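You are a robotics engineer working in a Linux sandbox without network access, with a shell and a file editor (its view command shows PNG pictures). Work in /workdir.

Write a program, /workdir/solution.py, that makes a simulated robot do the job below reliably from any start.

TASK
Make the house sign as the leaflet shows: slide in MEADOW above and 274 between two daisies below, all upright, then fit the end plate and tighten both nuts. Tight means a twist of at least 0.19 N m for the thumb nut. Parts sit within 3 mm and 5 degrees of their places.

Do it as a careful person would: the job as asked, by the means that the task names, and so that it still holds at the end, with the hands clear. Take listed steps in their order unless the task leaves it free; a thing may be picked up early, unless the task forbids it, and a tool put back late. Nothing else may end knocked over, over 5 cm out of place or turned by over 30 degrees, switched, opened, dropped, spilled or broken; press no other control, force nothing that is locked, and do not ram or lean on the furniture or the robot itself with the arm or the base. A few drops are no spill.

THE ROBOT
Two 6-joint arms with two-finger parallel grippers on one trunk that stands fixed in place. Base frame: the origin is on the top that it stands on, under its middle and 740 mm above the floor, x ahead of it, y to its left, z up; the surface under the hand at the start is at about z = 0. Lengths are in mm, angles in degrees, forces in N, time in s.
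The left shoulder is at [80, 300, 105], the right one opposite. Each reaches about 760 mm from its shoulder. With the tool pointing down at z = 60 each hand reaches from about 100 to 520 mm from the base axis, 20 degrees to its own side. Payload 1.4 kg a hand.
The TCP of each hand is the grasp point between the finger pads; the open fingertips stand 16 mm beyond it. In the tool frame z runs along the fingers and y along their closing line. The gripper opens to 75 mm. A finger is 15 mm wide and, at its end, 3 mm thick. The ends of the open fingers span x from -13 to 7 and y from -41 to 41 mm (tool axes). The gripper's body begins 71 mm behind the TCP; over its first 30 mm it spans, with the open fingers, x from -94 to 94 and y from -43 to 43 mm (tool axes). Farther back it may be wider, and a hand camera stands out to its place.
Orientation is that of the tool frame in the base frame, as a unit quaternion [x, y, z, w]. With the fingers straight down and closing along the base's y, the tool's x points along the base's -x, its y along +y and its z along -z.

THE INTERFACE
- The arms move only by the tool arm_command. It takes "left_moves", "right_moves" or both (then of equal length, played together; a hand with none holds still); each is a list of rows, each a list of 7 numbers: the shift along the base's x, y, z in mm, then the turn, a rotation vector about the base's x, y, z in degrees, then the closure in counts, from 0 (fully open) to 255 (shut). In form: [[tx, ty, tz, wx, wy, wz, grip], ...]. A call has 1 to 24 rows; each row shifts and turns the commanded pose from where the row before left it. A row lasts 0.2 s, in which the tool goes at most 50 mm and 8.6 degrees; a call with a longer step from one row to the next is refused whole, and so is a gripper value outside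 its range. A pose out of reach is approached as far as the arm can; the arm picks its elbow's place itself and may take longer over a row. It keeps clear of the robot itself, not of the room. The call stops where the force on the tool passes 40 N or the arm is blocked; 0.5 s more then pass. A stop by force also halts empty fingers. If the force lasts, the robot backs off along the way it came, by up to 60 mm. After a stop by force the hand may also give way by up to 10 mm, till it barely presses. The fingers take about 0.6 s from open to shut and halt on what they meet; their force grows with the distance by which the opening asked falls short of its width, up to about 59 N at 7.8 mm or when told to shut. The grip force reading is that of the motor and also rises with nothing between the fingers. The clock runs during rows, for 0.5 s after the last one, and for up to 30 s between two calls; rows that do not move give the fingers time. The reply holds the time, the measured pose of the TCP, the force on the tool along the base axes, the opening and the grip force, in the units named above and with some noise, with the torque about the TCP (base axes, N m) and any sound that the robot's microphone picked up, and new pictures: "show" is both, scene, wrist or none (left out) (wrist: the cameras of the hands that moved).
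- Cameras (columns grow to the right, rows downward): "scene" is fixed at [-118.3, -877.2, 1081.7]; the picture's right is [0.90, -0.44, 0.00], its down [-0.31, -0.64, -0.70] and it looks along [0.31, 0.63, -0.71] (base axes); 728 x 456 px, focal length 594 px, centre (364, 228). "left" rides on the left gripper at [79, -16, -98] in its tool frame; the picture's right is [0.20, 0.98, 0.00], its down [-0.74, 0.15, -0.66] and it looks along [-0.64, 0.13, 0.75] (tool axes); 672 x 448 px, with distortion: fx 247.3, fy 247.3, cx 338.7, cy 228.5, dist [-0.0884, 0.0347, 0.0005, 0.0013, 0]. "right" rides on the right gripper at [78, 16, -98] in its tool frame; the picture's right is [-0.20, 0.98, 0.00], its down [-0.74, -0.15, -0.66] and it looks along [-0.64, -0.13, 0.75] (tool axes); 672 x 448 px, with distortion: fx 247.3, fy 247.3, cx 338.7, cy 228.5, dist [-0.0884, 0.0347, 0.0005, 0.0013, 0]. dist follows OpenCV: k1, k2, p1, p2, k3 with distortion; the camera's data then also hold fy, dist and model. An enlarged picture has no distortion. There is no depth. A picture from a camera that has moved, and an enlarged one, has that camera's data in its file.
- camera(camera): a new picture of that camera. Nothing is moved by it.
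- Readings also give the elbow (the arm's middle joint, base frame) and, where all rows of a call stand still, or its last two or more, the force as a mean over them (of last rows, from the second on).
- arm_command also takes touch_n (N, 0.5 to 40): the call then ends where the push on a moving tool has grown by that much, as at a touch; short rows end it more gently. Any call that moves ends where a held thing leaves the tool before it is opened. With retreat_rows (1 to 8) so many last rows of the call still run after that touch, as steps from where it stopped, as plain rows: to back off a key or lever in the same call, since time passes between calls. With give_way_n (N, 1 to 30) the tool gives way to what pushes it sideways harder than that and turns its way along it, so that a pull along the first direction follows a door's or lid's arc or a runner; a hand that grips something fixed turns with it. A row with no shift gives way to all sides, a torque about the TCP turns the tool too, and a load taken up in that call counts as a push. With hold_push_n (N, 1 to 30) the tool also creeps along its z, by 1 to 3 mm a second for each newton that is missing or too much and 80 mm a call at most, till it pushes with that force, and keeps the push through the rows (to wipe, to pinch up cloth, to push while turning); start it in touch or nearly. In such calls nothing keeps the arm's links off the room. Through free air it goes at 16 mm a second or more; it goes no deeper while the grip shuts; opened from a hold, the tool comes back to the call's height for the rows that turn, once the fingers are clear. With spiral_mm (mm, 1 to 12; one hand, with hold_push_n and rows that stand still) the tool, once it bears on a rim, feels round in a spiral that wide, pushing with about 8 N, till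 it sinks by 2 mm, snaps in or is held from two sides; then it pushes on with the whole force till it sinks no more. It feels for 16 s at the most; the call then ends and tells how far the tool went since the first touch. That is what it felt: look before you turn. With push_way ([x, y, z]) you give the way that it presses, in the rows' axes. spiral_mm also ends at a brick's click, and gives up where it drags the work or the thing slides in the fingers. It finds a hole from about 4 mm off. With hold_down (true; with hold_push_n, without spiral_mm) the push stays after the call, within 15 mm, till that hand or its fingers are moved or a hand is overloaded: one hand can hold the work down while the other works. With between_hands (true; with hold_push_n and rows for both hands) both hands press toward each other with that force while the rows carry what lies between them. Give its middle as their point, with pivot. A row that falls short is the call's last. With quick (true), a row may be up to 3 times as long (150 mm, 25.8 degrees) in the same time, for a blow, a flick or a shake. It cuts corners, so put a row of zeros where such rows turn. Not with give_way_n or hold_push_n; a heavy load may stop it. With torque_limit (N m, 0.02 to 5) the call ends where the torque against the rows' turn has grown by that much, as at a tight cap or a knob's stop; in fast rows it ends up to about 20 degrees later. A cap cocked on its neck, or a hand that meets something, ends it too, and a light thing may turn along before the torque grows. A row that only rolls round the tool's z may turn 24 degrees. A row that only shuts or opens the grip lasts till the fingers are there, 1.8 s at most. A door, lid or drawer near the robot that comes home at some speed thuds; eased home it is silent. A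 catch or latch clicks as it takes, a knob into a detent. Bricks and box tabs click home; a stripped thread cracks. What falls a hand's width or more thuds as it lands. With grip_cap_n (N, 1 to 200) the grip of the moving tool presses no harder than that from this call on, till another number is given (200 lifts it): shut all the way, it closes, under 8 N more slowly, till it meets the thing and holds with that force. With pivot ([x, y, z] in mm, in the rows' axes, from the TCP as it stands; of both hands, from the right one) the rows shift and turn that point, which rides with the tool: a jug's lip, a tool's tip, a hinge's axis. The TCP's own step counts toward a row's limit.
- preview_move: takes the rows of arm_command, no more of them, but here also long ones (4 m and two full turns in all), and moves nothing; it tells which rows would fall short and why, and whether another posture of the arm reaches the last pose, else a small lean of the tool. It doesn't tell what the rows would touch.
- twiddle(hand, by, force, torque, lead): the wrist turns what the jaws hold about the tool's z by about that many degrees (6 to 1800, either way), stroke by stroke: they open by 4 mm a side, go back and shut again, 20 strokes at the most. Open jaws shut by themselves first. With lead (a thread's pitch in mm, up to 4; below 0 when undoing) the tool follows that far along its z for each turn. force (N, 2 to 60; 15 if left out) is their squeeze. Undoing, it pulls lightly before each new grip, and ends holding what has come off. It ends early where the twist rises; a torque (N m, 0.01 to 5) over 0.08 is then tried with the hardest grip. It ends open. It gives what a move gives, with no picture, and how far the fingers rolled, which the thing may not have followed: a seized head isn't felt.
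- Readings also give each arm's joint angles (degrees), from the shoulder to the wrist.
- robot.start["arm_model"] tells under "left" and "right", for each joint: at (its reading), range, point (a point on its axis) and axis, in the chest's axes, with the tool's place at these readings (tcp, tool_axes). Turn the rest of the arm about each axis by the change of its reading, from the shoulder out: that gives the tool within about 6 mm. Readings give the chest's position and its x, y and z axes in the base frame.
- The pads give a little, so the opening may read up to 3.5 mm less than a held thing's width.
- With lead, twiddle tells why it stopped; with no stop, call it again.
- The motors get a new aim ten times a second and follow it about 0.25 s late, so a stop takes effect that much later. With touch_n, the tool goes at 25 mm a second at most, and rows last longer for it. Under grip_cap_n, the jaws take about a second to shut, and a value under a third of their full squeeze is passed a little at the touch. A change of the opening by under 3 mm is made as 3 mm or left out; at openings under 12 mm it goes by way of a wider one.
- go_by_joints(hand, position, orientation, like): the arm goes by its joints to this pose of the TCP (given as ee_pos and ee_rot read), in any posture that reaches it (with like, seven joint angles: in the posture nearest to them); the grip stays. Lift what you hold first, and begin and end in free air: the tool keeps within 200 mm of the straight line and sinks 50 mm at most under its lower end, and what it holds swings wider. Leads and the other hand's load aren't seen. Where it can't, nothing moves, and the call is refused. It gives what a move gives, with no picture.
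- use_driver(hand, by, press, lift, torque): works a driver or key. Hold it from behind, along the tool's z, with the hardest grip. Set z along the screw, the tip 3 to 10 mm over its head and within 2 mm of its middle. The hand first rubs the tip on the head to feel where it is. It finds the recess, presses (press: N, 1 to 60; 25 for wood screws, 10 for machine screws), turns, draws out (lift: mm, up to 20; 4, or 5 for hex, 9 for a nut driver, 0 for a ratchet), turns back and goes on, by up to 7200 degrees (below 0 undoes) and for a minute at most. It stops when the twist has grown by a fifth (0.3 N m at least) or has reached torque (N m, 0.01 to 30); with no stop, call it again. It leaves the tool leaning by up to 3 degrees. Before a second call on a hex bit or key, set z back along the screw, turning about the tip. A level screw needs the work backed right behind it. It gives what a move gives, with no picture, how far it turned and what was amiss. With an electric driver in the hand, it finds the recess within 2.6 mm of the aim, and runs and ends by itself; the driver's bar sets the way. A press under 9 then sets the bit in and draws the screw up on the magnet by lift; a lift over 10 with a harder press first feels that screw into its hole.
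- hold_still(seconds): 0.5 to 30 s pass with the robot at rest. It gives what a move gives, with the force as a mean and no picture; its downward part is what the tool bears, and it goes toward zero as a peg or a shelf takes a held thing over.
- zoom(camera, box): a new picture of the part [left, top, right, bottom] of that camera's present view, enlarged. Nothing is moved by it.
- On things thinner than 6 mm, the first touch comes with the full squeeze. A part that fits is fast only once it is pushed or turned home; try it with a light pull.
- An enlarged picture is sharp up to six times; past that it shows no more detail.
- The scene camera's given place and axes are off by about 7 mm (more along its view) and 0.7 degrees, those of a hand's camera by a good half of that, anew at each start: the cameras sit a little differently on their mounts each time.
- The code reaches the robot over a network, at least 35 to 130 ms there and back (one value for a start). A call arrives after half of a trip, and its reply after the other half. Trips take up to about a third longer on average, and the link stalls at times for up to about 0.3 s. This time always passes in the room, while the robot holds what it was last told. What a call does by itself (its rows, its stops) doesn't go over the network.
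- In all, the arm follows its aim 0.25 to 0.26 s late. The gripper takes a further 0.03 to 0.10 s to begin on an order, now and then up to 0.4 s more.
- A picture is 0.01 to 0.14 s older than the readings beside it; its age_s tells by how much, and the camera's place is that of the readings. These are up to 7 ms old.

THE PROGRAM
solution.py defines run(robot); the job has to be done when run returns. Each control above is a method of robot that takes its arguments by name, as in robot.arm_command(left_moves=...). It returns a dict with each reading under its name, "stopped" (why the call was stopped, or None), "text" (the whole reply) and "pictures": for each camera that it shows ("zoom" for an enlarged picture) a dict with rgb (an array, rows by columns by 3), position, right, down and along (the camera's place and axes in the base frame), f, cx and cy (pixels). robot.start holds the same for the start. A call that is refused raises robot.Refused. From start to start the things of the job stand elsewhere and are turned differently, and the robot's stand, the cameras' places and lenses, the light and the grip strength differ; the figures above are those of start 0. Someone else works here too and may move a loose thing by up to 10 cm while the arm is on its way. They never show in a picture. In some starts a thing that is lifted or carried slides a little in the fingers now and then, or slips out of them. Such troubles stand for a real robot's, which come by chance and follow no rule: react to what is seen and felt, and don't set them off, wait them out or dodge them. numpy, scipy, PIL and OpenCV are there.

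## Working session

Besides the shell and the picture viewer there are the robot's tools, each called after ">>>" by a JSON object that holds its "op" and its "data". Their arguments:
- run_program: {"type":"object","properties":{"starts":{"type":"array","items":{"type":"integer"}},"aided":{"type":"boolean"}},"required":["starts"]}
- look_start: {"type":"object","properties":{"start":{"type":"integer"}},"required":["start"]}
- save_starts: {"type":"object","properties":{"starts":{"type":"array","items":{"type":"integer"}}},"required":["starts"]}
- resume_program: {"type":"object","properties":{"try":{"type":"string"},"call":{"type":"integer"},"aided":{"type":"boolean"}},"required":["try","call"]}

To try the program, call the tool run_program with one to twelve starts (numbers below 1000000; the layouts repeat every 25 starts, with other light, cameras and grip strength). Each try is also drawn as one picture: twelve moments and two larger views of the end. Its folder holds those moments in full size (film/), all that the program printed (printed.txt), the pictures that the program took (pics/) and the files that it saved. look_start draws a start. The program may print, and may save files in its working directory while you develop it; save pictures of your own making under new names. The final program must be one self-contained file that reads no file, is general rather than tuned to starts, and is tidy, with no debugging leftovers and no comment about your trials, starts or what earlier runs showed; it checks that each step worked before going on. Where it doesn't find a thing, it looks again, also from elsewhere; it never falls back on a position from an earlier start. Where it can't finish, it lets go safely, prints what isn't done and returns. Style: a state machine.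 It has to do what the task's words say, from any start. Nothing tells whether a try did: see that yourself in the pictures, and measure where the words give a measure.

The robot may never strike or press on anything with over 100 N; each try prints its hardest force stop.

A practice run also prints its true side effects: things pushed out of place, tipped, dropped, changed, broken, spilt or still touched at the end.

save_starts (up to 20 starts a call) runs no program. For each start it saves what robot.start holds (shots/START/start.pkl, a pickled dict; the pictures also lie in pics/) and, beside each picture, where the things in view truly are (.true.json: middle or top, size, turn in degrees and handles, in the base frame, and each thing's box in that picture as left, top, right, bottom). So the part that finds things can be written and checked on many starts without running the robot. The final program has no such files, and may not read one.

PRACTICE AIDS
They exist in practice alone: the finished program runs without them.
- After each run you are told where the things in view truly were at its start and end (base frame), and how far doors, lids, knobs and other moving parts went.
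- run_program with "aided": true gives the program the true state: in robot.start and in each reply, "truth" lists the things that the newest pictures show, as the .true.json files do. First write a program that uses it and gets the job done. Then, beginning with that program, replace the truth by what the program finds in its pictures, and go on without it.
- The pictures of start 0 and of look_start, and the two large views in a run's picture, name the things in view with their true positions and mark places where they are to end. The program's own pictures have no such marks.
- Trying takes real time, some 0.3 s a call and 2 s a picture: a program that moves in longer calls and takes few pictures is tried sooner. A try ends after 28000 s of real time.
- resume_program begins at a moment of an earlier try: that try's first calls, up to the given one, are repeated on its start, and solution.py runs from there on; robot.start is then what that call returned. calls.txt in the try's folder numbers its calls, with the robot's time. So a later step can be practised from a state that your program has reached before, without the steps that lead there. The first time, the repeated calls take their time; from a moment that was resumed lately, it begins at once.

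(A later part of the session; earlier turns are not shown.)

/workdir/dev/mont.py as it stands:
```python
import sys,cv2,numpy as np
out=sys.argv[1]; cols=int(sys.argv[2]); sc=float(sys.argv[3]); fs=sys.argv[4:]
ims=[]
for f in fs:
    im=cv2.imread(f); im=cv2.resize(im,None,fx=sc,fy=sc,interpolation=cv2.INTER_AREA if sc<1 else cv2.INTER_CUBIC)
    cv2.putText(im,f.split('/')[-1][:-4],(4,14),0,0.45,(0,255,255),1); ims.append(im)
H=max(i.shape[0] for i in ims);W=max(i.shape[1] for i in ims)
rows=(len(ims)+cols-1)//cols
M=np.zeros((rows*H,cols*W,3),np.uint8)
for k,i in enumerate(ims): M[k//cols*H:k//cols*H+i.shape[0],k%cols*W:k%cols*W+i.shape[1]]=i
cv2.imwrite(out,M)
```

```bash
cd /workdir; sed -n '/-- choose D/,$p' runs/029_start11/log.txt | head -90 | cut -c1-220
```

```text
-- choose D #174 438s
grip left 55.00 -30 11.15 [154.9 279.8   0. ]
-- approach D #174 439s
measure v024 1.00/130
at [ 1.8 -0.1  0.4  0.   0.   0. ]
-- grasp D #177 442s
lowered [-0.1  0.3 10.9] 0.49 [-0.9, -1.9, 12.6]
lowered [-0.2 -0.1 12.4] 0.57 [0.4, -1.1, 11.7]
SETBACK the fingers met something on the way down
-- recover D #180 445s
-- choose D #182 447s
grip left 55.00 -30 16.23 [154.6 279.8   0. ]
drag left 0.67 191.22 20.00 180.00
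-- approach D #182 450s
measure v025 1.00/116
at [0.8 0.3 0.3 0.  0.  0.3]
-- drag D #184 453s
pressed [39.9 -2.6 -0. ] [1.9 0.9 2.3] 0.35 [3.3, 2.1, 12.0] 20.00
dragged [-9.  -0.3 -3.8] 2.78 [-2.4, 1.1, 1.3]
-- choose D #188 457s
grip left 35.00 -15 0.93 [182.8 275.7   0. ]
-- approach D #188 457s
measure v026 None 0.99/105
-- choose D #191 461s
grip left 55.00 -37 15.70 [156.  281.5   0. ]
drag left 0.67 191.61 20.00 180.00
-- approach D #191 465s
measure v027 1.00/116
at [ 0.5  2.   0.1  0.   0.  -0.1]
-- drag D #193 469s
pressed [39.9 -2.4 -0. ] [ 0.9 -0.   2.5] 0.60 [5.5, 1.2, 16.5] 20.00
dragged [-16.9   0.8  -3.8] 4.38 [-2.7, 0.7, 2.4]
-- choose D #197 473s
grip left 35.00 -15 3.80 [177.5 278.    0. ]
-- approach D #197 473s
measure v028 None 0.99/104
-- choose D #201 478s
grip left 55.00 -30 15.46 [156.  280.8   0. ]
drag left 0.67 191.54 20.00 180.00
-- approach D #201 480s
measure v029 1.00/115
at [ 0.3  1.   0.2  0.   0.  -0.1]
-- drag D #204 485s
pressed [39.9 -2.4 -0. ] [0.5 0.6 2. ] 1.17 [5.7, 0.9, 21.0] 20.00
dragged [-20.4   1.3  -4.9] 5.52 [-4.2, 0.9, 3.0]
-- choose D #208 488s
grip left 35.00 -30 6.37 [174.6 278.2   0. ]
-- approach D #208 489s
measure v030 None 1.00/97
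at [18.6 -1.3  0.3  0.   0.  -0.1]
-- grasp D #211 494s
SETBACK the left arm stopped: a move fell short
-- recover D #212 494s
-- choose D #214 496s
grip left 55.00 -30 15.30 [156.2 280.6   0. ]
-- approach D #214 497s
measure v031 1.00/130
at [ 0.3  0.8 -0.3  0.   0.   0.3]
-- grasp D #218 501s
lowered [ 0.9  0.1 10.7] 0.31 [0.7, -1.6, 10.1]
lowered [ 0.7 -0.1 11.8] 0.50 [1.1, -1.0, 13.2]
SETBACK the fingers met something on the way down
-- recover D #223 505s
-- choose D #225 506s
grip left 55.00 -30 18.95 [156.  280.1   0. ]
-- approach D #225 507s
measure v032 1.00/130
at [-0.   0.1 -0.3  0.   0.  -0. ]
-- grasp D #227 508s
lowered [-0.6  0.6 10.7] 0.31 [0.1, -1.5, 10.5]
lowered [-0.5  0.8 12.7] 0.49 [-0.6, -1.8, 14.3]
SETBACK the fingers met something on the way down
-- recover D #230 511s
-- choose D #232 513s
grip left 55.00 -30 22.87 [156.1 280.    0. ]
-- approach D #232 513s
measure v033 1.00/130
at [-0.1  0.1 -0.4  0.   0.  -0. ]
-- grasp D #234 515s
lowered [-0.1  0.7 11.2] 0.79 [-1.2, -0.7, 10.4]
lowered [-0.1  0.5 12.6] 0.84 [0.8, -0.6, 11.2]
SETBACK the fingers met something on the way down
-- recover D #237 518s
-- choose D #239 519s
grip left 55.00 -30 26.80 [156.2 280.    0. ]
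-- approach D #239 520s
measure v034 0.99/129
at [ 0.2  0.2 -0.3  0.   0.  -0.2]
-- grasp D #241 521s
lowered [-0.9  0.1 10.8] 0.86 [-1.0, -1.5, 12.3]
```

```bash
cd /workdir; sed -n '375,720p' runs/029_start7/log.txt | grep -v '^stroke' | cut -c1-200
```

```text
lowered [ 0.3  0.2 -0.8] 0.31 [0.0, -0.1, 1.0]
push 139.93 [ 0.3 -0.8  0.7] [-1.0, 0.4, 1.5]
push 126.70 [ 1.7 -1.6  1.2] [-1.4, 1.6, -0.7]
push 113.46 [ 2.5 -1.8  1.3] [-2.2, 2.6, 0.3]
push 100.23 [ 1.8 -1.5  1.1] [-1.7, -1.0, 1.5]
push 87.00 [11.7 -1.5  1.1] [-4.5, -0.3, 1.6]
-- check_tile daisy #523 839s
frame v088 0.98/307 [-0.3 -0.9  0.3 -0.2 -0.1  0.2]
inspect v089 0.98/54 [ 82.1 -33.3  14.    0.1  -0.1   0.3] left -15
-- advance daisy #526 841s
-- choose plate #526 841s
grip right 14 15 0.69 [459.3  -6.3   0. ]
-- approach plate #526 842s
measure v090 0.97/149
at [2.7 2.4 2.4 0.  0.  0. ]
-- grasp plate #529 847s
lowered [-0.4 -0.3 -0.2] 0.24 [0.8, 0.6, 0.0]
gap 13.30 14
-- carry plate #535 852s
to True [131.    0.   17.7] 180.00
-- lay_plate plate #536 854s
hold v091 0.81/93 [-0.5 -6.8 -2.4  0.  -0.  -0. ]
frame v092 1.00/342 [ 1.  -2.2  3.2 -0.4  0.1 -0. ]
over [-0.   0.2 -0.3] 0.12
lowered [-0.6 -1.4  3.3] 0.26 [0.5, 1.1, 3.4]
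lowered [-0.9 -2.2 16.8] 0.80 [0.4, -1.3, 7.5]
SETBACK the end plate does not go down on the studs
-- recover plate #543 865s
-- choose plate #545 867s
-- carry plate #545 867s
to True [131.    0.   17.7] 180.00
-- lay_plate plate #546 868s
hold v093 0.84/98 [ 0.  -0.6  0.5 -1.5  0.2  0.1]
frame v094 0.99/356 [-2.2  1.1  0.   0.3  0.2 -0.3]
over [-0.2 -0.1 -0.3] 0.15
lowered [-1.1 -0.4  7. ] 0.25 [-0.5, 1.4, 6.0]
lowered [ 0.6 -0.5  6.8] 0.32 [-0.1, -0.7, 3.1]
lowered [0.7 0.2 7. ] 0.58 [-0.5, 1.4, 4.1]
SETBACK the end plate does not go onto the studs
-- recover plate #558 898s
-- choose plate #560 901s
-- carry plate #560 901s
to True [131.    0.   17.7] 180.00
-- lay_plate plate #560 901s
hold v095 0.88/101 [-0.1 -0.5  0.1 -0.4  0.1  0.1]
frame v096 1.00/349 [-1.9  0.5  0.5  0.2  0.1 -0.3]
over [ 0.3 -0.4 -0.9] 0.17
lowered [-0.   0.2  6.5] 0.29 [-1.5, 1.1, 3.7]
lowered [ 1.4 -0.9  6.5] 0.41 [0.5, 1.4, 5.6]
lowered [0.9 1.1 6.5] 0.52 [0.7, 0.9, 4.0]
SETBACK the end plate does not go onto the studs
-- recover plate #572 928s
-- choose plate #574 930s
-- carry plate #574 930s
to True [131.    0.   17.7] 180.00
-- lay_plate plate #574 930s
hold v097 0.75/76 [-0.  -6.8  0.1 -0.4 -0.   0.1]
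frame v098 1.00/344 [-1.   0.6  0.4  0.2  0.1 -0.1]
over [-0.1  0.2 -0.1] 0.16
lowered [0.6 0.6 6.1] 0.43 [-0.3, -0.2, 2.8]
lowered [1.6 1.5 6.2] 0.96 [0.1, 2.1, 3.3]
lowered [0.6 2.5 5.8] 0.97 [0.0, 1.8, 2.8]
SETBACK the end plate does not go onto the studs
-- recover plate #585 954s
-- choose plate #587 956s
-- carry plate #587 956s
to True [131.    0.   17.7] 180.00
-- lay_plate plate #587 957s
hold v099 0.90/82 [ 0.  -6.5  0.1 -0.  -0.  -0. ]
frame v100 1.00/331 [-1.5 -0.1  0.4  0.1  0.1 -0.2]
over [-0.1 -0.7  0.5] 0.09
lowered [-0.3 -0.6  5.9] 0.39 [-0.3, -1.2, 2.4]
lowered [0.6 0.1 6.2] 0.37 [0.0, 0.2, 3.5]
lowered [-0.1 -0.3  5.9] 0.22 [-0.7, -2.5, 1.3]
SETBACK the end plate does not go onto the studs
-- recover plate #599 982s
-- choose plate #601 984s
-- carry plate #601 984s
to True [131.    0.   17.7] 180.00
-- lay_plate plate #601 984s
hold v101 0.93/84 [ 0.  -6.7 -0.3  0.4 -0.   0. ]
frame v102 1.00/320 [ 0.9  1.   0.9  0.5  0.1 -0.1]
over [-0.1 -0.4 -0.9] 0.32
lowered [0.5 0.4 6.4] 0.62 [0.2, 2.0, 1.4]
lowered [ 0.6 -0.1  5.7] 0.30 [-0.2, 0.7, 2.6]
lowered [0.7 0.4 5.5] 0.55 [-1.4, -3.0, 0.6]
SETBACK the end plate does not go onto the studs
-- recover plate #613 1008s
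-- choose plate #615 1010s
-- carry plate #615 1010s
to True [131.    0.   17.7] 180.00
-- lay_plate plate #615 1011s
hold v103 0.92/82 [-0.   0.  -0.2  0.2  0.   0. ]
frame v104 1.00/312 [-1.4  0.2 -0.7  0.2  0.  -0.1]
over [-0.5 -0.6 -0.3] 0.16
lowered [-0.  -1.2  7.1] 0.23 [-0.6, 1.2, 4.1]
lowered [0.5 0.7 6.3] 0.60 [-0.9, -1.3, 1.5]
lowered [0.5 0.3 6.9] 0.72 [1.0, 2.7, 3.6]
SETBACK the end plate does not go onto the studs
-- recover plate #627 1033s
-- choose plate #629 1035s
-- carry plate #629 1035s
to True [131.    0.   17.7] 180.00
-- lay_plate plate #630 1037s
hold v105 0.91/81 [ 0.   0.  -0.4  0.7  0.  -0. ]
frame v106 1.00/309 [1.8 1.1 0.2 0.4 0.  0.1]
over [-0.1 -2.  -0.3] 0.54
lowered [0.1 0.3 7.3] 0.13 [-0.5, 3.4, 2.9]
lowered [0.4 0.8 6.2] 0.52 [-0.5, -2.1, 3.2]
lowered [-0.1 -0.2  6.5] 0.34 [0.7, 0.9, 3.0]
SETBACK the end plate does not go onto the studs
-- recover plate #642 1059s
-- choose plate #644 1062s
-- carry plate #644 1062s
to True [131.    0.   17.7] 180.00
-- lay_plate plate #644 1062s
hold v107 0.90/79 [-0.   0.  -0.3  0.5  0.   0. ]
frame v108 1.00/313 [ 0.4  0.4  0.4  0.4  0.1 -0. ]
over [ 0.2 -0.1 -0.2] 0.15
lowered [-0.4 -0.1  6.7] 0.46 [0.8, 2.0, 1.5]
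lowered [0.5 2.6 6.4] 1.01 [0.1, 2.9, 0.1]
lowered [0.9 0.3 5.9] 0.53 [-0.6, 0.4, 1.7]
SETBACK the end plate does not go onto the studs
-- recover plate #653 1083s
-- choose plate #655 1085s
-- carry plate #655 1085s
to True [131.    0.   17.7] 180.00
-- lay_plate plate #655 1085s
hold v109 0.93/82 [ 0.  -0.  -0.3  0.5  0.   0. ]
frame v110 1.00/313 [-1.7 -0.1 -0.7  0.1  0.  -0.1]
over [0.2 0.6 1. ] 0.14
lowered [-0.7  0.3  7.1] 0.52 [-0.1, 2.6, 3.5]
lowered [0.  1.4 6.8] 0.81 [-0.9, -1.4, -0.8]
lowered [1.  1.5 6.7] 0.76 [-1.0, 1.4, 4.3]
SETBACK the end plate does not go onto the studs
-- recover plate #667 1109s
-- choose plate #669 1111s
-- carry plate #669 1111s
to False [ 300. -175.    0.] 0.00
-- put_down plate #670 1115s
hold v111 0.93/81 [-0.  -0.  -0.2  0.2 -0.  -0. ]
lowered [-0.1  0.2  1.7] 0.29 [-0.2, 0.8, 1.5]
-- choose plate #676 1120s
grip right 14 15 0.38 [ 300.  -174.7    0. ]
-- approach plate #676 1120s
measure v112 None 0.99/177
-- choose plate #679 1123s
grip right 14 15 0.37 [ 300.7 -149.9    0. ]
-- approach plate #679 1123s
measure v113 0.99/151
at [-0.5  1.4  0.8  0.   0.   0.3]
-- grasp plate #681 1125s
lowered [-0.4  0.1  0.2] 0.16 [0.4, 0.1, 1.1]
gap 13.60 14
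-- carry plate #686 1129s
to True [131.    0.   17.7] 180.00
-- lay_plate plate #687 1133s
hold v114 0.95/123 [-0.4 -0.4 -0.3 -0.2 -0.4 -0.1]
frame v115 0.99/353 [ 0.9  0.2 -0.1 -0.   0.1  0.1]
over [-0.3 -0.6 -1. ] 0.11
lowered [ 0.6 -0.9  0.5] 0.21 [-0.2, 0.0, -0.7]
lowered [ 0.2 -0.   1.6] 0.20 [0.1, -0.5, 1.7]
-- check_plate plate #698 1145s
frame v116 1.00/377 [-0.8  0.  -0.5  0.1  0.1 -0.1]
inspect v117 0.95/142 [ 131.5   -0.6   16.7    1.3   -1.3 -179.8] right 15
-- advance plate #701 1148s
-- choose nut #701 1148s
grip left 24.50 0 0.65 [460.4 110.9   0. ]
-- approach nut #701 1150s
measure v118 0.99/94
at [ 0.4 -1.   1.   0.   0.   0. ]
-- grasp nut #706 1156s
lowered [-0.5  0.2  0.2] 0.38 [0.5, -0.3, 0.4]
gap 22.40 24.50
-- carry nut #710 1160s
to True [131.   67.4  38. ] 150.00
-- set_nut nut #711 1166s
hold v119 0.97/57 [ 0.6 -0.2 -0.5 -0.4 -0.3  0. ]
frame v120 0.98/173 [-0.1  1.   0.4  0.   0.2 -0.2]
stud v121 1.00/29 [130.7  66.9   0. ]
over [-0.2 -0.4 -0.2] 0.13
lowered [ 1.  -0.2  2.1] 0.46 [0.7, -0.1, 3.2]
-- check_nut nut #720 1179s
frame v122 0.97/173 [-0.1  0.2  0.1  0.  -0.   0.2]
inspect v123 0.99/96 [130.9  67.1  32.6  -0.1  -0.1 150. ] left 0
-- turn_nut nut #724 1182s
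arc 135.00 left 0.00
lowered [-0.1 -0.   0.6] 0.13 [-0.1, 0.2, 0.6]
gap 23.50 24.50
gap 23.80 24.50
gap 23.50 24.50
gap 23.10 24.50
gap 22.80 24.50
gap 23.10 24.50
gap 23.50 24.50
gap 23.80 24.50
gap 23.50 24.50
gap 22.40 24.50
gap 22.40 24.50
gap 23.10 24.50
gap 23.10 24.50
gap 23.50 24.50
gap 23.80 24.50
gap 23.50 24.50
gap 22.10 24.50
gap 23.10 24.50
-- check_nut nut #801 1321s
frame v124 0.97/165 [-0.1  0.9  0.  -0.1  0.1 -0.1]
inspect v125 1.00/96 [131.   67.   26.7   0.2  -0.1  -0. ] left 0
-- tighten_nut nut #805 1324s
arc 105.00 left 0.00
lowered [-0.8  0.4  0.4] 0.28 [0.2, 1.2, -0.4]
gap 23.80 24.50
twist 3 [-0.3, -0.03, 0.25] 1.86 23.80
twist 6 [-0.12, 0.05, 0.38] 3.03 23.80
-- check_nut nut #812 1331s
frame v126 0.97/164 [-0.2 -0.1 -0.1 -0.1  0.1  0.2]
inspect v127 1.00/96 [131.   67.1  26.7   0.2  -0.1  -0. ] left 0
-- advance nut #815 1334s
-- choose nut #815 1334s
-- search nut #815 1334s
around v128
around v129
around v130
around v131
around v132
around v133
around v134
around v135
around v136
around v137
around v138
around v139
around v140
around v141
around v142
around v143
around v144
around v145
around v146
around v147
around v148
around v149 0.83/81 nut [550.1 166.2  16.1]
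-- choose nut #833 1353s
grip left 24.50 41 25.72 [550.1 166.2  16.1]
-- approach nut #833 1355s
measure v150 None
SETBACK a thumb nut is not seen where it was
-- recover nut #835 1359s
-- choose nut #836 1359s
-- search nut #836 1359s
around v151 0.76/74 0.77/63 nut [565.6 170.8  -0.4] nut [591.8 237.5  -3.6]
-- choose nut #839 1362s
grip left 24.50 41 62.19 [565.6 170.8   0. ]
drag left 31.30 0.10 60.00 90.00
-- approach nut #839 1366s
measure v152 None
SETBACK a thumb nut is not seen where it was
-- recover nut #842 1371s
-- choose nut #842 1371s
-- search nut #842 1371s
around v153 0.74/68 nut [587.5 238.2  -3.6]
-- choose nut #846 1376s
grip left 24.50 30 80.18 [587.5 238.2   0. ]
drag left 64.25 -0.03 50.00 270.00
-- approach nut #846 1380s
measure v154 None
SETBACK a thumb nut is not seen where it was
-- recover nut #848 1386s
-- choose nut #848 1386s
-- search nut #848 1386s
around v155 0.86/71 nut [578.4 143.3  -3.9]
-- choose nut #852 1391s
grip left 24.50 41 103.34 [578.4 143.3  -3.9]
-- approach nut #852 1394s
measure v156 None
SETBACK a thumb nut is not seen where it was
-- recover nut #855 1399s
-- choose nut #856 1400s
-- search nut #856 1400s
around v157
around v158 0.79/77 nut [559.9 161.1  15.5]
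around v159
around v160
around v161
around v162
around v163
around v164
around v165
around v166 0.73/72 nut [564.1 167.1  17.5]
-- choose nut #863 1406s
grip left 24.50 41 51.68 [564.1 167.1  17.5]
-- approach nut #863 1409s
measure v167 None
SETBACK a thumb nut is not seen where it was
-- recover nut #865 1413s
-- choose nut #866 1413s
-- search nut #866 1413s
around v168 0.71/70 nut [722.2 119.8   2.9]
-- choose nut #869 1418s
grip left 24.50 -37 inf [722.2 119.8   2.9]
SETBACK a thumb nut is out of reach
-- recover nut #869 1419s
-- choose nut #869 1419s
-- search nut #869 1419s
around v169
around v170
around v171
around v172
around v173
around v174
around v175
around v176
around v177
around v178
around v179
around v180
around v181
around v182
around v183
around v184
around v185
around v186
around v187
around v188 0.79/77 nut [563.6 168.1  17.1]
around v189
around v190 0.74/73 0.74/73 nut [ 442.8 -141.8   19.7] nut [569.2 -55.8  18.1]
-- choose nut #883 1431s
grip right 24.50 0 3.92 [ 442.8 -141.8   19.7]
```

```bash
cd /workdir/dev; R=../runs/029_start7/dbg; python mont.py ../tmp/a.png 3 0.8 $R/v090* $R/v091* $R/v093* $R/v097* $R/v099* $R/v114*; R=../runs/029_start1/dbg; python mont.py ../tmp/b.png 3 0.8 $R/v040* $R/v042* $R/v046* $R/v049* $R/v051* $R/v053*; cat ../src/e_find.py
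```

```text
# ---------------------------------------------------------------- finding things in a picture

BLUE, YELLOW, RED = (-0.9, -1.05), (-0.45, 1.2), (-0.65, 1.0)
FINGER_OUTLINES = {
    -1: ([(6.6, 3.4, 12.4), (6.6, 4.5, 6.1), (6.6, 5.9, -1.5), (6.6, 7.2, -10.1), (6.6, 11.4, -21.1), (6.6, 17, -34.3)],
         [(5, 0.7, 16.1), (0.2, 1, 17.7), (-8.2, 1.8, 22.2), (-12.7, 1.8, 18.4), (-19, 2, 13), (-28, 2.4, 5.3)],
         [(6.4, 2.9, 14.4), (6.4, 2, 14.8)]),
    1: ([(6.6, 1.7, 13.2), (6.6, 2.7, 7.8), (6.6, 3.9, 1.2), (6.6, 5, -6.6), (6.6, 7.8, -16.1), (6.6, 13, -27.9)],
        [(5, -1, 14.6), (0.2, -0.8, 15.4), (-8.2, 1.1, 18.8), (-12.7, 1.4, 14.6), (-19, 1.6, 8.8), (-28, 2.5, 0.6)],
        [(6.5, -0.1, 14.4), (6.4, 1.2, 14.8)])}


def painted_face(label):
    """Brightness and warmth of a tile's face, at 2 cells a mm about its middle (rows along x)."""
    face = np.zeros((161, 161, 2), np.float32)
    face[:, round(80 + 2 * BAND_Y):], face[:, :round(80 + 2 * WAVE_Y)] = YELLOW, BLUE
    for width, *points in GLYPHS.get(label, ()):
        cells = np.round(80 + 2 * np.reshape(points, (-1, 2))[:, ::-1]).astype(np.int32)
        cv2.polylines(face, [cells], False, RED if label == "daisy" else BLUE, round(2 * width - 1))
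    if label == "daisy":
        cv2.circle(face, (83, 80), 8, YELLOW, -1)
    return cv2.GaussianBlur(face, (0, 0), 2)


def unit(patches):
    """Patches (..., samples, channels) as zero-mean unit vectors, for correlation."""
    centred = (patches - patches.mean(-2, keepdims=True)).reshape(patches.shape[:-2] + (-1,))
    return centred / (length(centred)[..., None] + 1e-6)


FACE_POINTS = grid(np.arange(-15, 15.1, 1.5), np.arange(-25.5, 25.6, 1.5), [TILE_THICK])
ON_GLYPH = np.abs(FACE_POINTS[:, 1] - 1.5) < 17
FACES = np.array([painted_face(label)[tuple((80 + 2 * FACE_POINTS[:, :2]).astype(int).T)] for label in GLYPHS])


class Plan:
    """Colours on a level grid (rows along x), and where they are seen."""

    def __init__(self, colour, seen, xs, ys):
        self.colour, self.seen, self.xs, self.ys = colour, seen, xs, ys
        self.cell = xs[1] - xs[0]
        self.layers = np.dstack([colour[..., 0] * seen, colour[..., 1] * seen, seen]).astype(np.float32)

    def without(self, mask):
        return Plan(self.colour, self.seen & ~mask, self.xs, self.ys)

    def mean(self, pattern, reach, yaw):
        """Mean brightness and warmth, and the share that is seen, under a pattern of a thing's own x and y."""
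        steps = self.cell * np.arange(-(reach // self.cell) - 1, reach // self.cell + 2)
        x, y = np.meshgrid(steps, steps, indexing="ij")
        cosine, sine = np.cos(np.radians(yaw)), np.sin(np.radians(yaw))
        kernel = pattern(cosine * x + sine * y, cosine * y - sine * x).astype(np.float32)
        bright, warm, count = cv2.split(cv2.filter2D(self.layers, -1, kernel, borderType=cv2.BORDER_CONSTANT))
        return bright / np.maximum(count, 0.5), warm / np.maximum(count, 0.5), count / kernel.sum()

    def peaks(self, scores, yaws, least, spacing, most):
        """Poses of the highest local maxima of scores (yaw, x, y)."""
        scores = np.array(scores, np.float32)
        best, size = scores.max(0), int(spacing / self.cell) * 2 + 1
        found = np.argwhere((best == cv2.dilate(best, np.ones((size, size)))) & (best > least))
        found = sorted(found, key=lambda cell: -best[tuple(cell)])[:most]
        return [flat(self.xs[i], self.ys[j], yaws[scores[:, i, j].argmax()]) for i, j in found]

    def spot(self, label):
        """Likely places of a kind of thing."""
        return self.spot_tiles() if label in WIDTHS else self.spot_nuts() if label == "nut" else self.spot_slabs(label)

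    def spot_tiles(self):
        """Tiles have a yellow band, a white middle and a blue wave."""
        scores = {}
        for yaw in range(0, 180, 15):
            top, middle, bottom = (self.mean(lambda x, y: (np.abs(x) < 16.5) & (np.abs(y - at) < half), 32, yaw)
                                   for at, half in ((24, 3.3), (0, 20), (-24, 3.3)))
            for heading, band, wave in ((yaw, top, bottom), (yaw + 180, bottom, top)):
                least = np.minimum.reduce([band[1] - middle[1] + 0.2, middle[1] - wave[1], 1.5 * (middle[0] - wave[0])])
                scores[heading] = (least + 0.15 * (band[1] - wave[1])) * (np.minimum(top[2], bottom[2]) > 0.5)
        return self.peaks(list(scores.values()), list(scores), 0.22, 12, 24)

    def spot_nuts(self):
        """Nuts are discs that are warmer in colour than all around them."""
        _, warm, share = self.mean(lambda x, y: np.hypot(x, y) < 10.5, 11, 0)
        around = [self.mean(lambda x, y: np.hypot(x - 22, y) < 5.5, 27, yaw)[1] for yaw in range(0, 360, 60)]
        return self.peaks([(warm - np.sort(around, 0)[-2]) * (share > 0.7)], [0], 0.12, 14, 14)

    def spot_slabs(self, label):
        """The frame and the plate are rectangles that are colder in colour than their surroundings."""
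        (a, b), yaws, scores = SHAPES[label].half, np.arange(0, 180, 5), []
        for yaw in yaws:
            def warmth(pattern):
                return self.mean(pattern, np.hypot(a, b) + 15, yaw)[1:]
            inside, share = warmth(lambda x, y: (np.abs(x) < a) & (np.abs(y) < b))
            sides = [warmth(lambda x, y: (np.abs(k * x - a - 8) < 6) & (np.abs(y) < b))[0] for k in (1, -1)]
            sides += [warmth(lambda x, y: (np.abs(k * y - b - 8) < 6) & (np.abs(x) < a))[0] for k in (1, -1)]
            scores.append((np.sort(sides, 0)[:3].mean(0) - inside) * (share > 0.6))
        places = self.peaks(scores, yaws, 0.1, 30, 6)
        return places if label == "plate" else places + [place @ turn(2, 180) for place in places]


def window(view, middle, reach, cell, height):
    """The plan at a height around a place, cut down to what the view shows of it; None if nothing."""
    xs, ys = (middle[k] + np.arange(-reach, reach + 0.1, cell) for k in range(2))
    colour, seen = view.plan(inv(view.camera) @ shift(z=height), xs, ys)
    seen &= np.hypot(xs[:, None] - view.camera[0, 3], ys - view.camera[1, 3]) < 2.4 * view.camera[2, 3]
    if seen.sum() * cell ** 2 < 1000:
        return None
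    rows, columns = (slice(k.min(), k.max() + 2) for k in np.nonzero(seen))
    return Plan(colour[rows, columns], seen[rows, columns], xs[rows], ys[columns])


def match_face(view, places, labels):
    """Correlation of the picture with tile faces at several places: of the whole, and of the glyph."""
    uv = view.pixels(apply(places, FACE_POINTS))
    patches = view.sample(view.blurred(0.7 * view.scale(places[0])), uv)[..., :2]
    seen = view.shows(uv).mean(0) > 0.7
    if seen.mean() < 0.5:
        return np.zeros((2, len(places), len(labels)))
    faces = FACES[[list(GLYPHS).index(label) for label in labels]]
    return np.array([unit(patches[:, part]) @ unit(faces[:, part]).T for part in (seen, seen & ON_GLYPH)])


def edge_stages(view, shape, place, *reaches):
    """Fitting stages that search so many mm, but two pixels at least."""
    return [(shape.edges, max(2.0, round(reach * view.scale(place))), None) for reach in reaches]


def fit_tile(view, expected, spread):
    """The tile near a place in the camera's frame, with the label that its face shows."""
    labels, place, ray = list(GLYPHS), expected, expected[:3, 3] + TILE_THICK * expected[:3, 2]
    for step, least in ((1.5, 0.4), (1, 0.5), (0.4, 0.55)):
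        nudges = step * grid((-3, 0, 3), (-3, 0, 3), (-7, 0, 7), (-0.045, 0, 0.045))
        places = shift(*(nudges[:, 3:] * ray).T) @ place @ flat(*nudges[:, :3].T)
        whole = match_face(view, places, labels)[0]
        at, which = np.unravel_index(whole.argmax(), whole.shape)
        place = places[at]
        if whole.max() < least:
            return None
    fit = view.fit(expected, edge_stages(view, SHAPES[labels[which]], place, 2, 1.5, 1, 1), spread, place)
    whole, glyph = match_face(view, fit.in_camera[None], labels)[:, 0]
    second, first = np.argsort(glyph)[-2:]
    sure = whole[first] > 0.7 and glyph[first] > max(0.6, glyph[second] + 0.1) and fit.share > 0.7
    return fit.named(labels[first], sure and WIDTHS[labels[first]] == WIDTHS[labels[which]])


def fit_nut(view, place, spread):
    """A nut: first its rim against all that is less warm, then all its edges."""
    def rim(eye):
        edges = SHAPES["nut"].edges(eye)
        far_side = ((eye - edges[:, :3]) * edges[:, 6:]).sum(1) < 0
        return edges[(length(edges[:, :2]) > 6) & (far_side | (edges[:, 2] == NUT_BOSS))]
    stages = [(rim, max(2.0, round(reach * view.scale(place))), -WARMTH) for reach in (6, 3, 2)]
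    return view.fit(place, stages + edge_stages(view, SHAPES["nut"], place, 1.2, 0.8), (*spread[:5], 0.01))


def fit_loose_nut(view, place, spread):
    fit = fit_nut(view, place, spread)
    rings = np.array([circle(0, 0, NUT_HEIGHT, radius, 12)[:, :3] for radius in (1.2, 7.5)])
    hole, top = np.median(view.sample(view.colour, view.pixels(apply(fit.in_camera, rings)))[..., 0], 1)
    return fit.named("nut", fit.share > 0.7 and fit.count > 50 and top - hole > 0.12)


def fit_stud(view, place):
    """The stud whose axis is near the z axis of a place; only its place in plan is free."""
    edges = SHAPES["stud"].edges
    stages = [(edges, max(2.0, round(reach * view.scale(place))), -WARMTH) for reach in (2.5, 1.5)]
    fit = view.fit(place, stages + [(edges, 2.0, None)], (2, 2, 0.01, 0.01, 0.01, 0.01))
    return fit.named("stud", fit.share > 0.7)


def fit_slab(view, label, place, spread, thorough=False):
    """The frame or the plate: first its outline against the wood, then all its edges, if need be from other starts."""
    shape, scale = SHAPES[label], view.scale(place)
    reaches = [round(reach * scale) for reach in 1.5 * spread[0] / np.array([1, 2, 4]) if reach > max(2, 2.5 / scale)]
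    stages = edge_stages(view, shape, place, 2, 1.5, 1, 0.7)
    fit = view.fit(place, [(shape.outline, reach, WARMTH) for reach in reaches] + stages, spread)
    if fit.merit < 0.94 and (fit.share > 0.45 or thorough):
        for start in itertools.chain([place], view.likely_places(shape, fit.in_camera if fit.share > 0.5 else place, 10)):
            fit = max(fit, view.fit(place, stages, spread, start), key=lambda fit: fit.merit)
            if fit.merit > 0.94:
                break
    return fit.named(label, fit.share > 0.7 and fit.count > 110)


def fit_thing(view, label, T, spread):
    """The fit of a thing that is expected near the pose T; None if the view does not bear it out."""
    place = inv(view.camera) @ T
    if label in WIDTHS:
        return fit_tile(view, place, spread)
    return fit_loose_nut(view, place, spread) if label == "nut" else fit_slab(view, label, place, spread)


def fit_outline(view, label, place, spread):
    """The fit of a thing whose identity is known."""
    if label == "nut":
        return fit_nut(view, place, spread)
    return view.fit(place, edge_stages(view, SHAPES[label], place, 4, 2, 1, 0.7), spread)


def fit_known(view, label, T, spread):
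    """The fit of a thing that should be at the pose T; its edges will do where glare hides the rest."""
    fit = fit_thing(view, label, T, spread)
    if fit:
        return fit if fit.label == label else None
    fit = fit_outline(view, label, inv(view.camera) @ T, spread)
    return fit.named(label, fit.share > 0.8 and fit.count > 40)


def fit_held(view, label, hold, mount):
    """A thing between the fingers, which may have slid and pitched along their faces; None if it is not seen."""
    def slid(nudges):
        x, z, pitch = nudges.T
        return inv(mount) @ shift(x, 0, z + TIP - 4) @ turn(1, pitch) @ shift(z=4 - TIP) @ inv(hold)
    closing = np.abs(hold[:3, 1]) > 0.7
    spread = (3, 3, 3, 3, 3) if label == "nut" else np.r_[np.where(closing, 0.8, 5), np.where(closing, 6, 0.8)]
    if label in WIDTHS:
        nudge = np.zeros(3)
        for step in (1, 0.33):
            nudges = nudge + step * grid(range(-12, 13, 3), range(-3, 10, 3), range(-24, 25, 8))
            likeness = match_face(view, slid(nudges), [label])[0, :, 0] - 0.003 * length(nudges / (1, 1, 2))
            nudge = nudges[likeness.argmax()]
        if likeness.max() > 0.6:
            stages = edge_stages(view, SHAPES[label], slid(nudge), 1.5, 1, 0.7)
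            fit = max((view.fit(slid(nudge), stages, spread, slid(nudge + x * X)) for x in (0, -1.5, 1.5)), key=lambda fit: fit.share)
            fit.like = likeness.max()  # dev
            return fit.named(label, fit.share > 0.6)
    best = Fit(None, None)
    for nudge in sorted(grid((0, -7, 7), (0, 6), (0, -12, 12, -24, 24)), key=length):
        best = max(best, fit_outline(view, label, slid(nudge), spread), key=lambda fit: fit.share)
        if best.share > 0.87:
            break
    return best.named(label, best.share > 0.65)


def find(view, label, middle, reach, spread, base=0.0):
    """Fits of the things of a kind that lie at the height `base` around a place."""
    top, cell = (9, 2.0) if label == "nut" else (8, 3.0)
    plan = window(view, middle, reach, cell, base + top)
    fits = [fit_thing(view, label, shift(z=base) @ place, spread) for place in (plan.spot(label) if plan else [])]
    kept = []
    for fit in sorted(filter(None, fits), key=lambda fit: -fit.count):
        if all(length(fit.in_camera[:3, 3] - other.in_camera[:3, 3]) > 20 for other in kept):
            kept.append(fit)
    return kept


def find_mount(view, side):
    """Pose of a hand camera in its tool frame, from the outline of the open fingers; None if unclear."""
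    edges = []
    for finger, lines in FINGER_OUTLINES.items():
        for line, outward, step in zip(lines, (finger * Y, -finger * Y, Z), (1.2, 1.2, 0.23)):
            points = (np.array(line) + OPEN / 2 * Y) * (1, finger, 1)
            edges += [segment(a, b, outward, step) for a, b in zip(points, points[1:])]
    edges, expected = np.vstack(edges) * np.tile((1, side, 1), 3), inv(nominal_mount(side))
    nudges = grid(range(-10, 11), range(-9, 10), range(-10, 11, 2)) @ expected[:3, :3]
    normals = 2 * view.edge_normals(expected, edges[::3])[1]
    uv = view.pixels(apply(expected, edges[::3, :3] + nudges[:, None]))
    brightness = cv2.GaussianBlur(view.colour[..., 0], (0, 0), 1)
    contrast = np.clip(view.sample(brightness, uv + normals) - view.sample(brightness, uv - normals), -0.3, 0.5)
    fit = view.fit(expected, [(lambda eye: edges, reach, BRIGHTNESS) for reach in (4, 3, 2, 2)],
                   (10, 10, 10, 0.3, 0.3, 0.3), start=expected @ shift(*nudges[contrast.mean(1).argmax()]))
    return inv(fit.in_camera) if fit.share > 0.8 else None


def hide_hand(view, mount, gap):
    for side in (1, -1):
        hull = finger_hull(side, gap)
        view.hide(apply(inv(mount), (hull[:, None] + grid((-1.5, 1.5), (-2, 2), (1,))).reshape(-1, 3)))
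    view.hide(apply(inv(mount), corners(box(-90, 14, -60, 60, -100, -58))))
```

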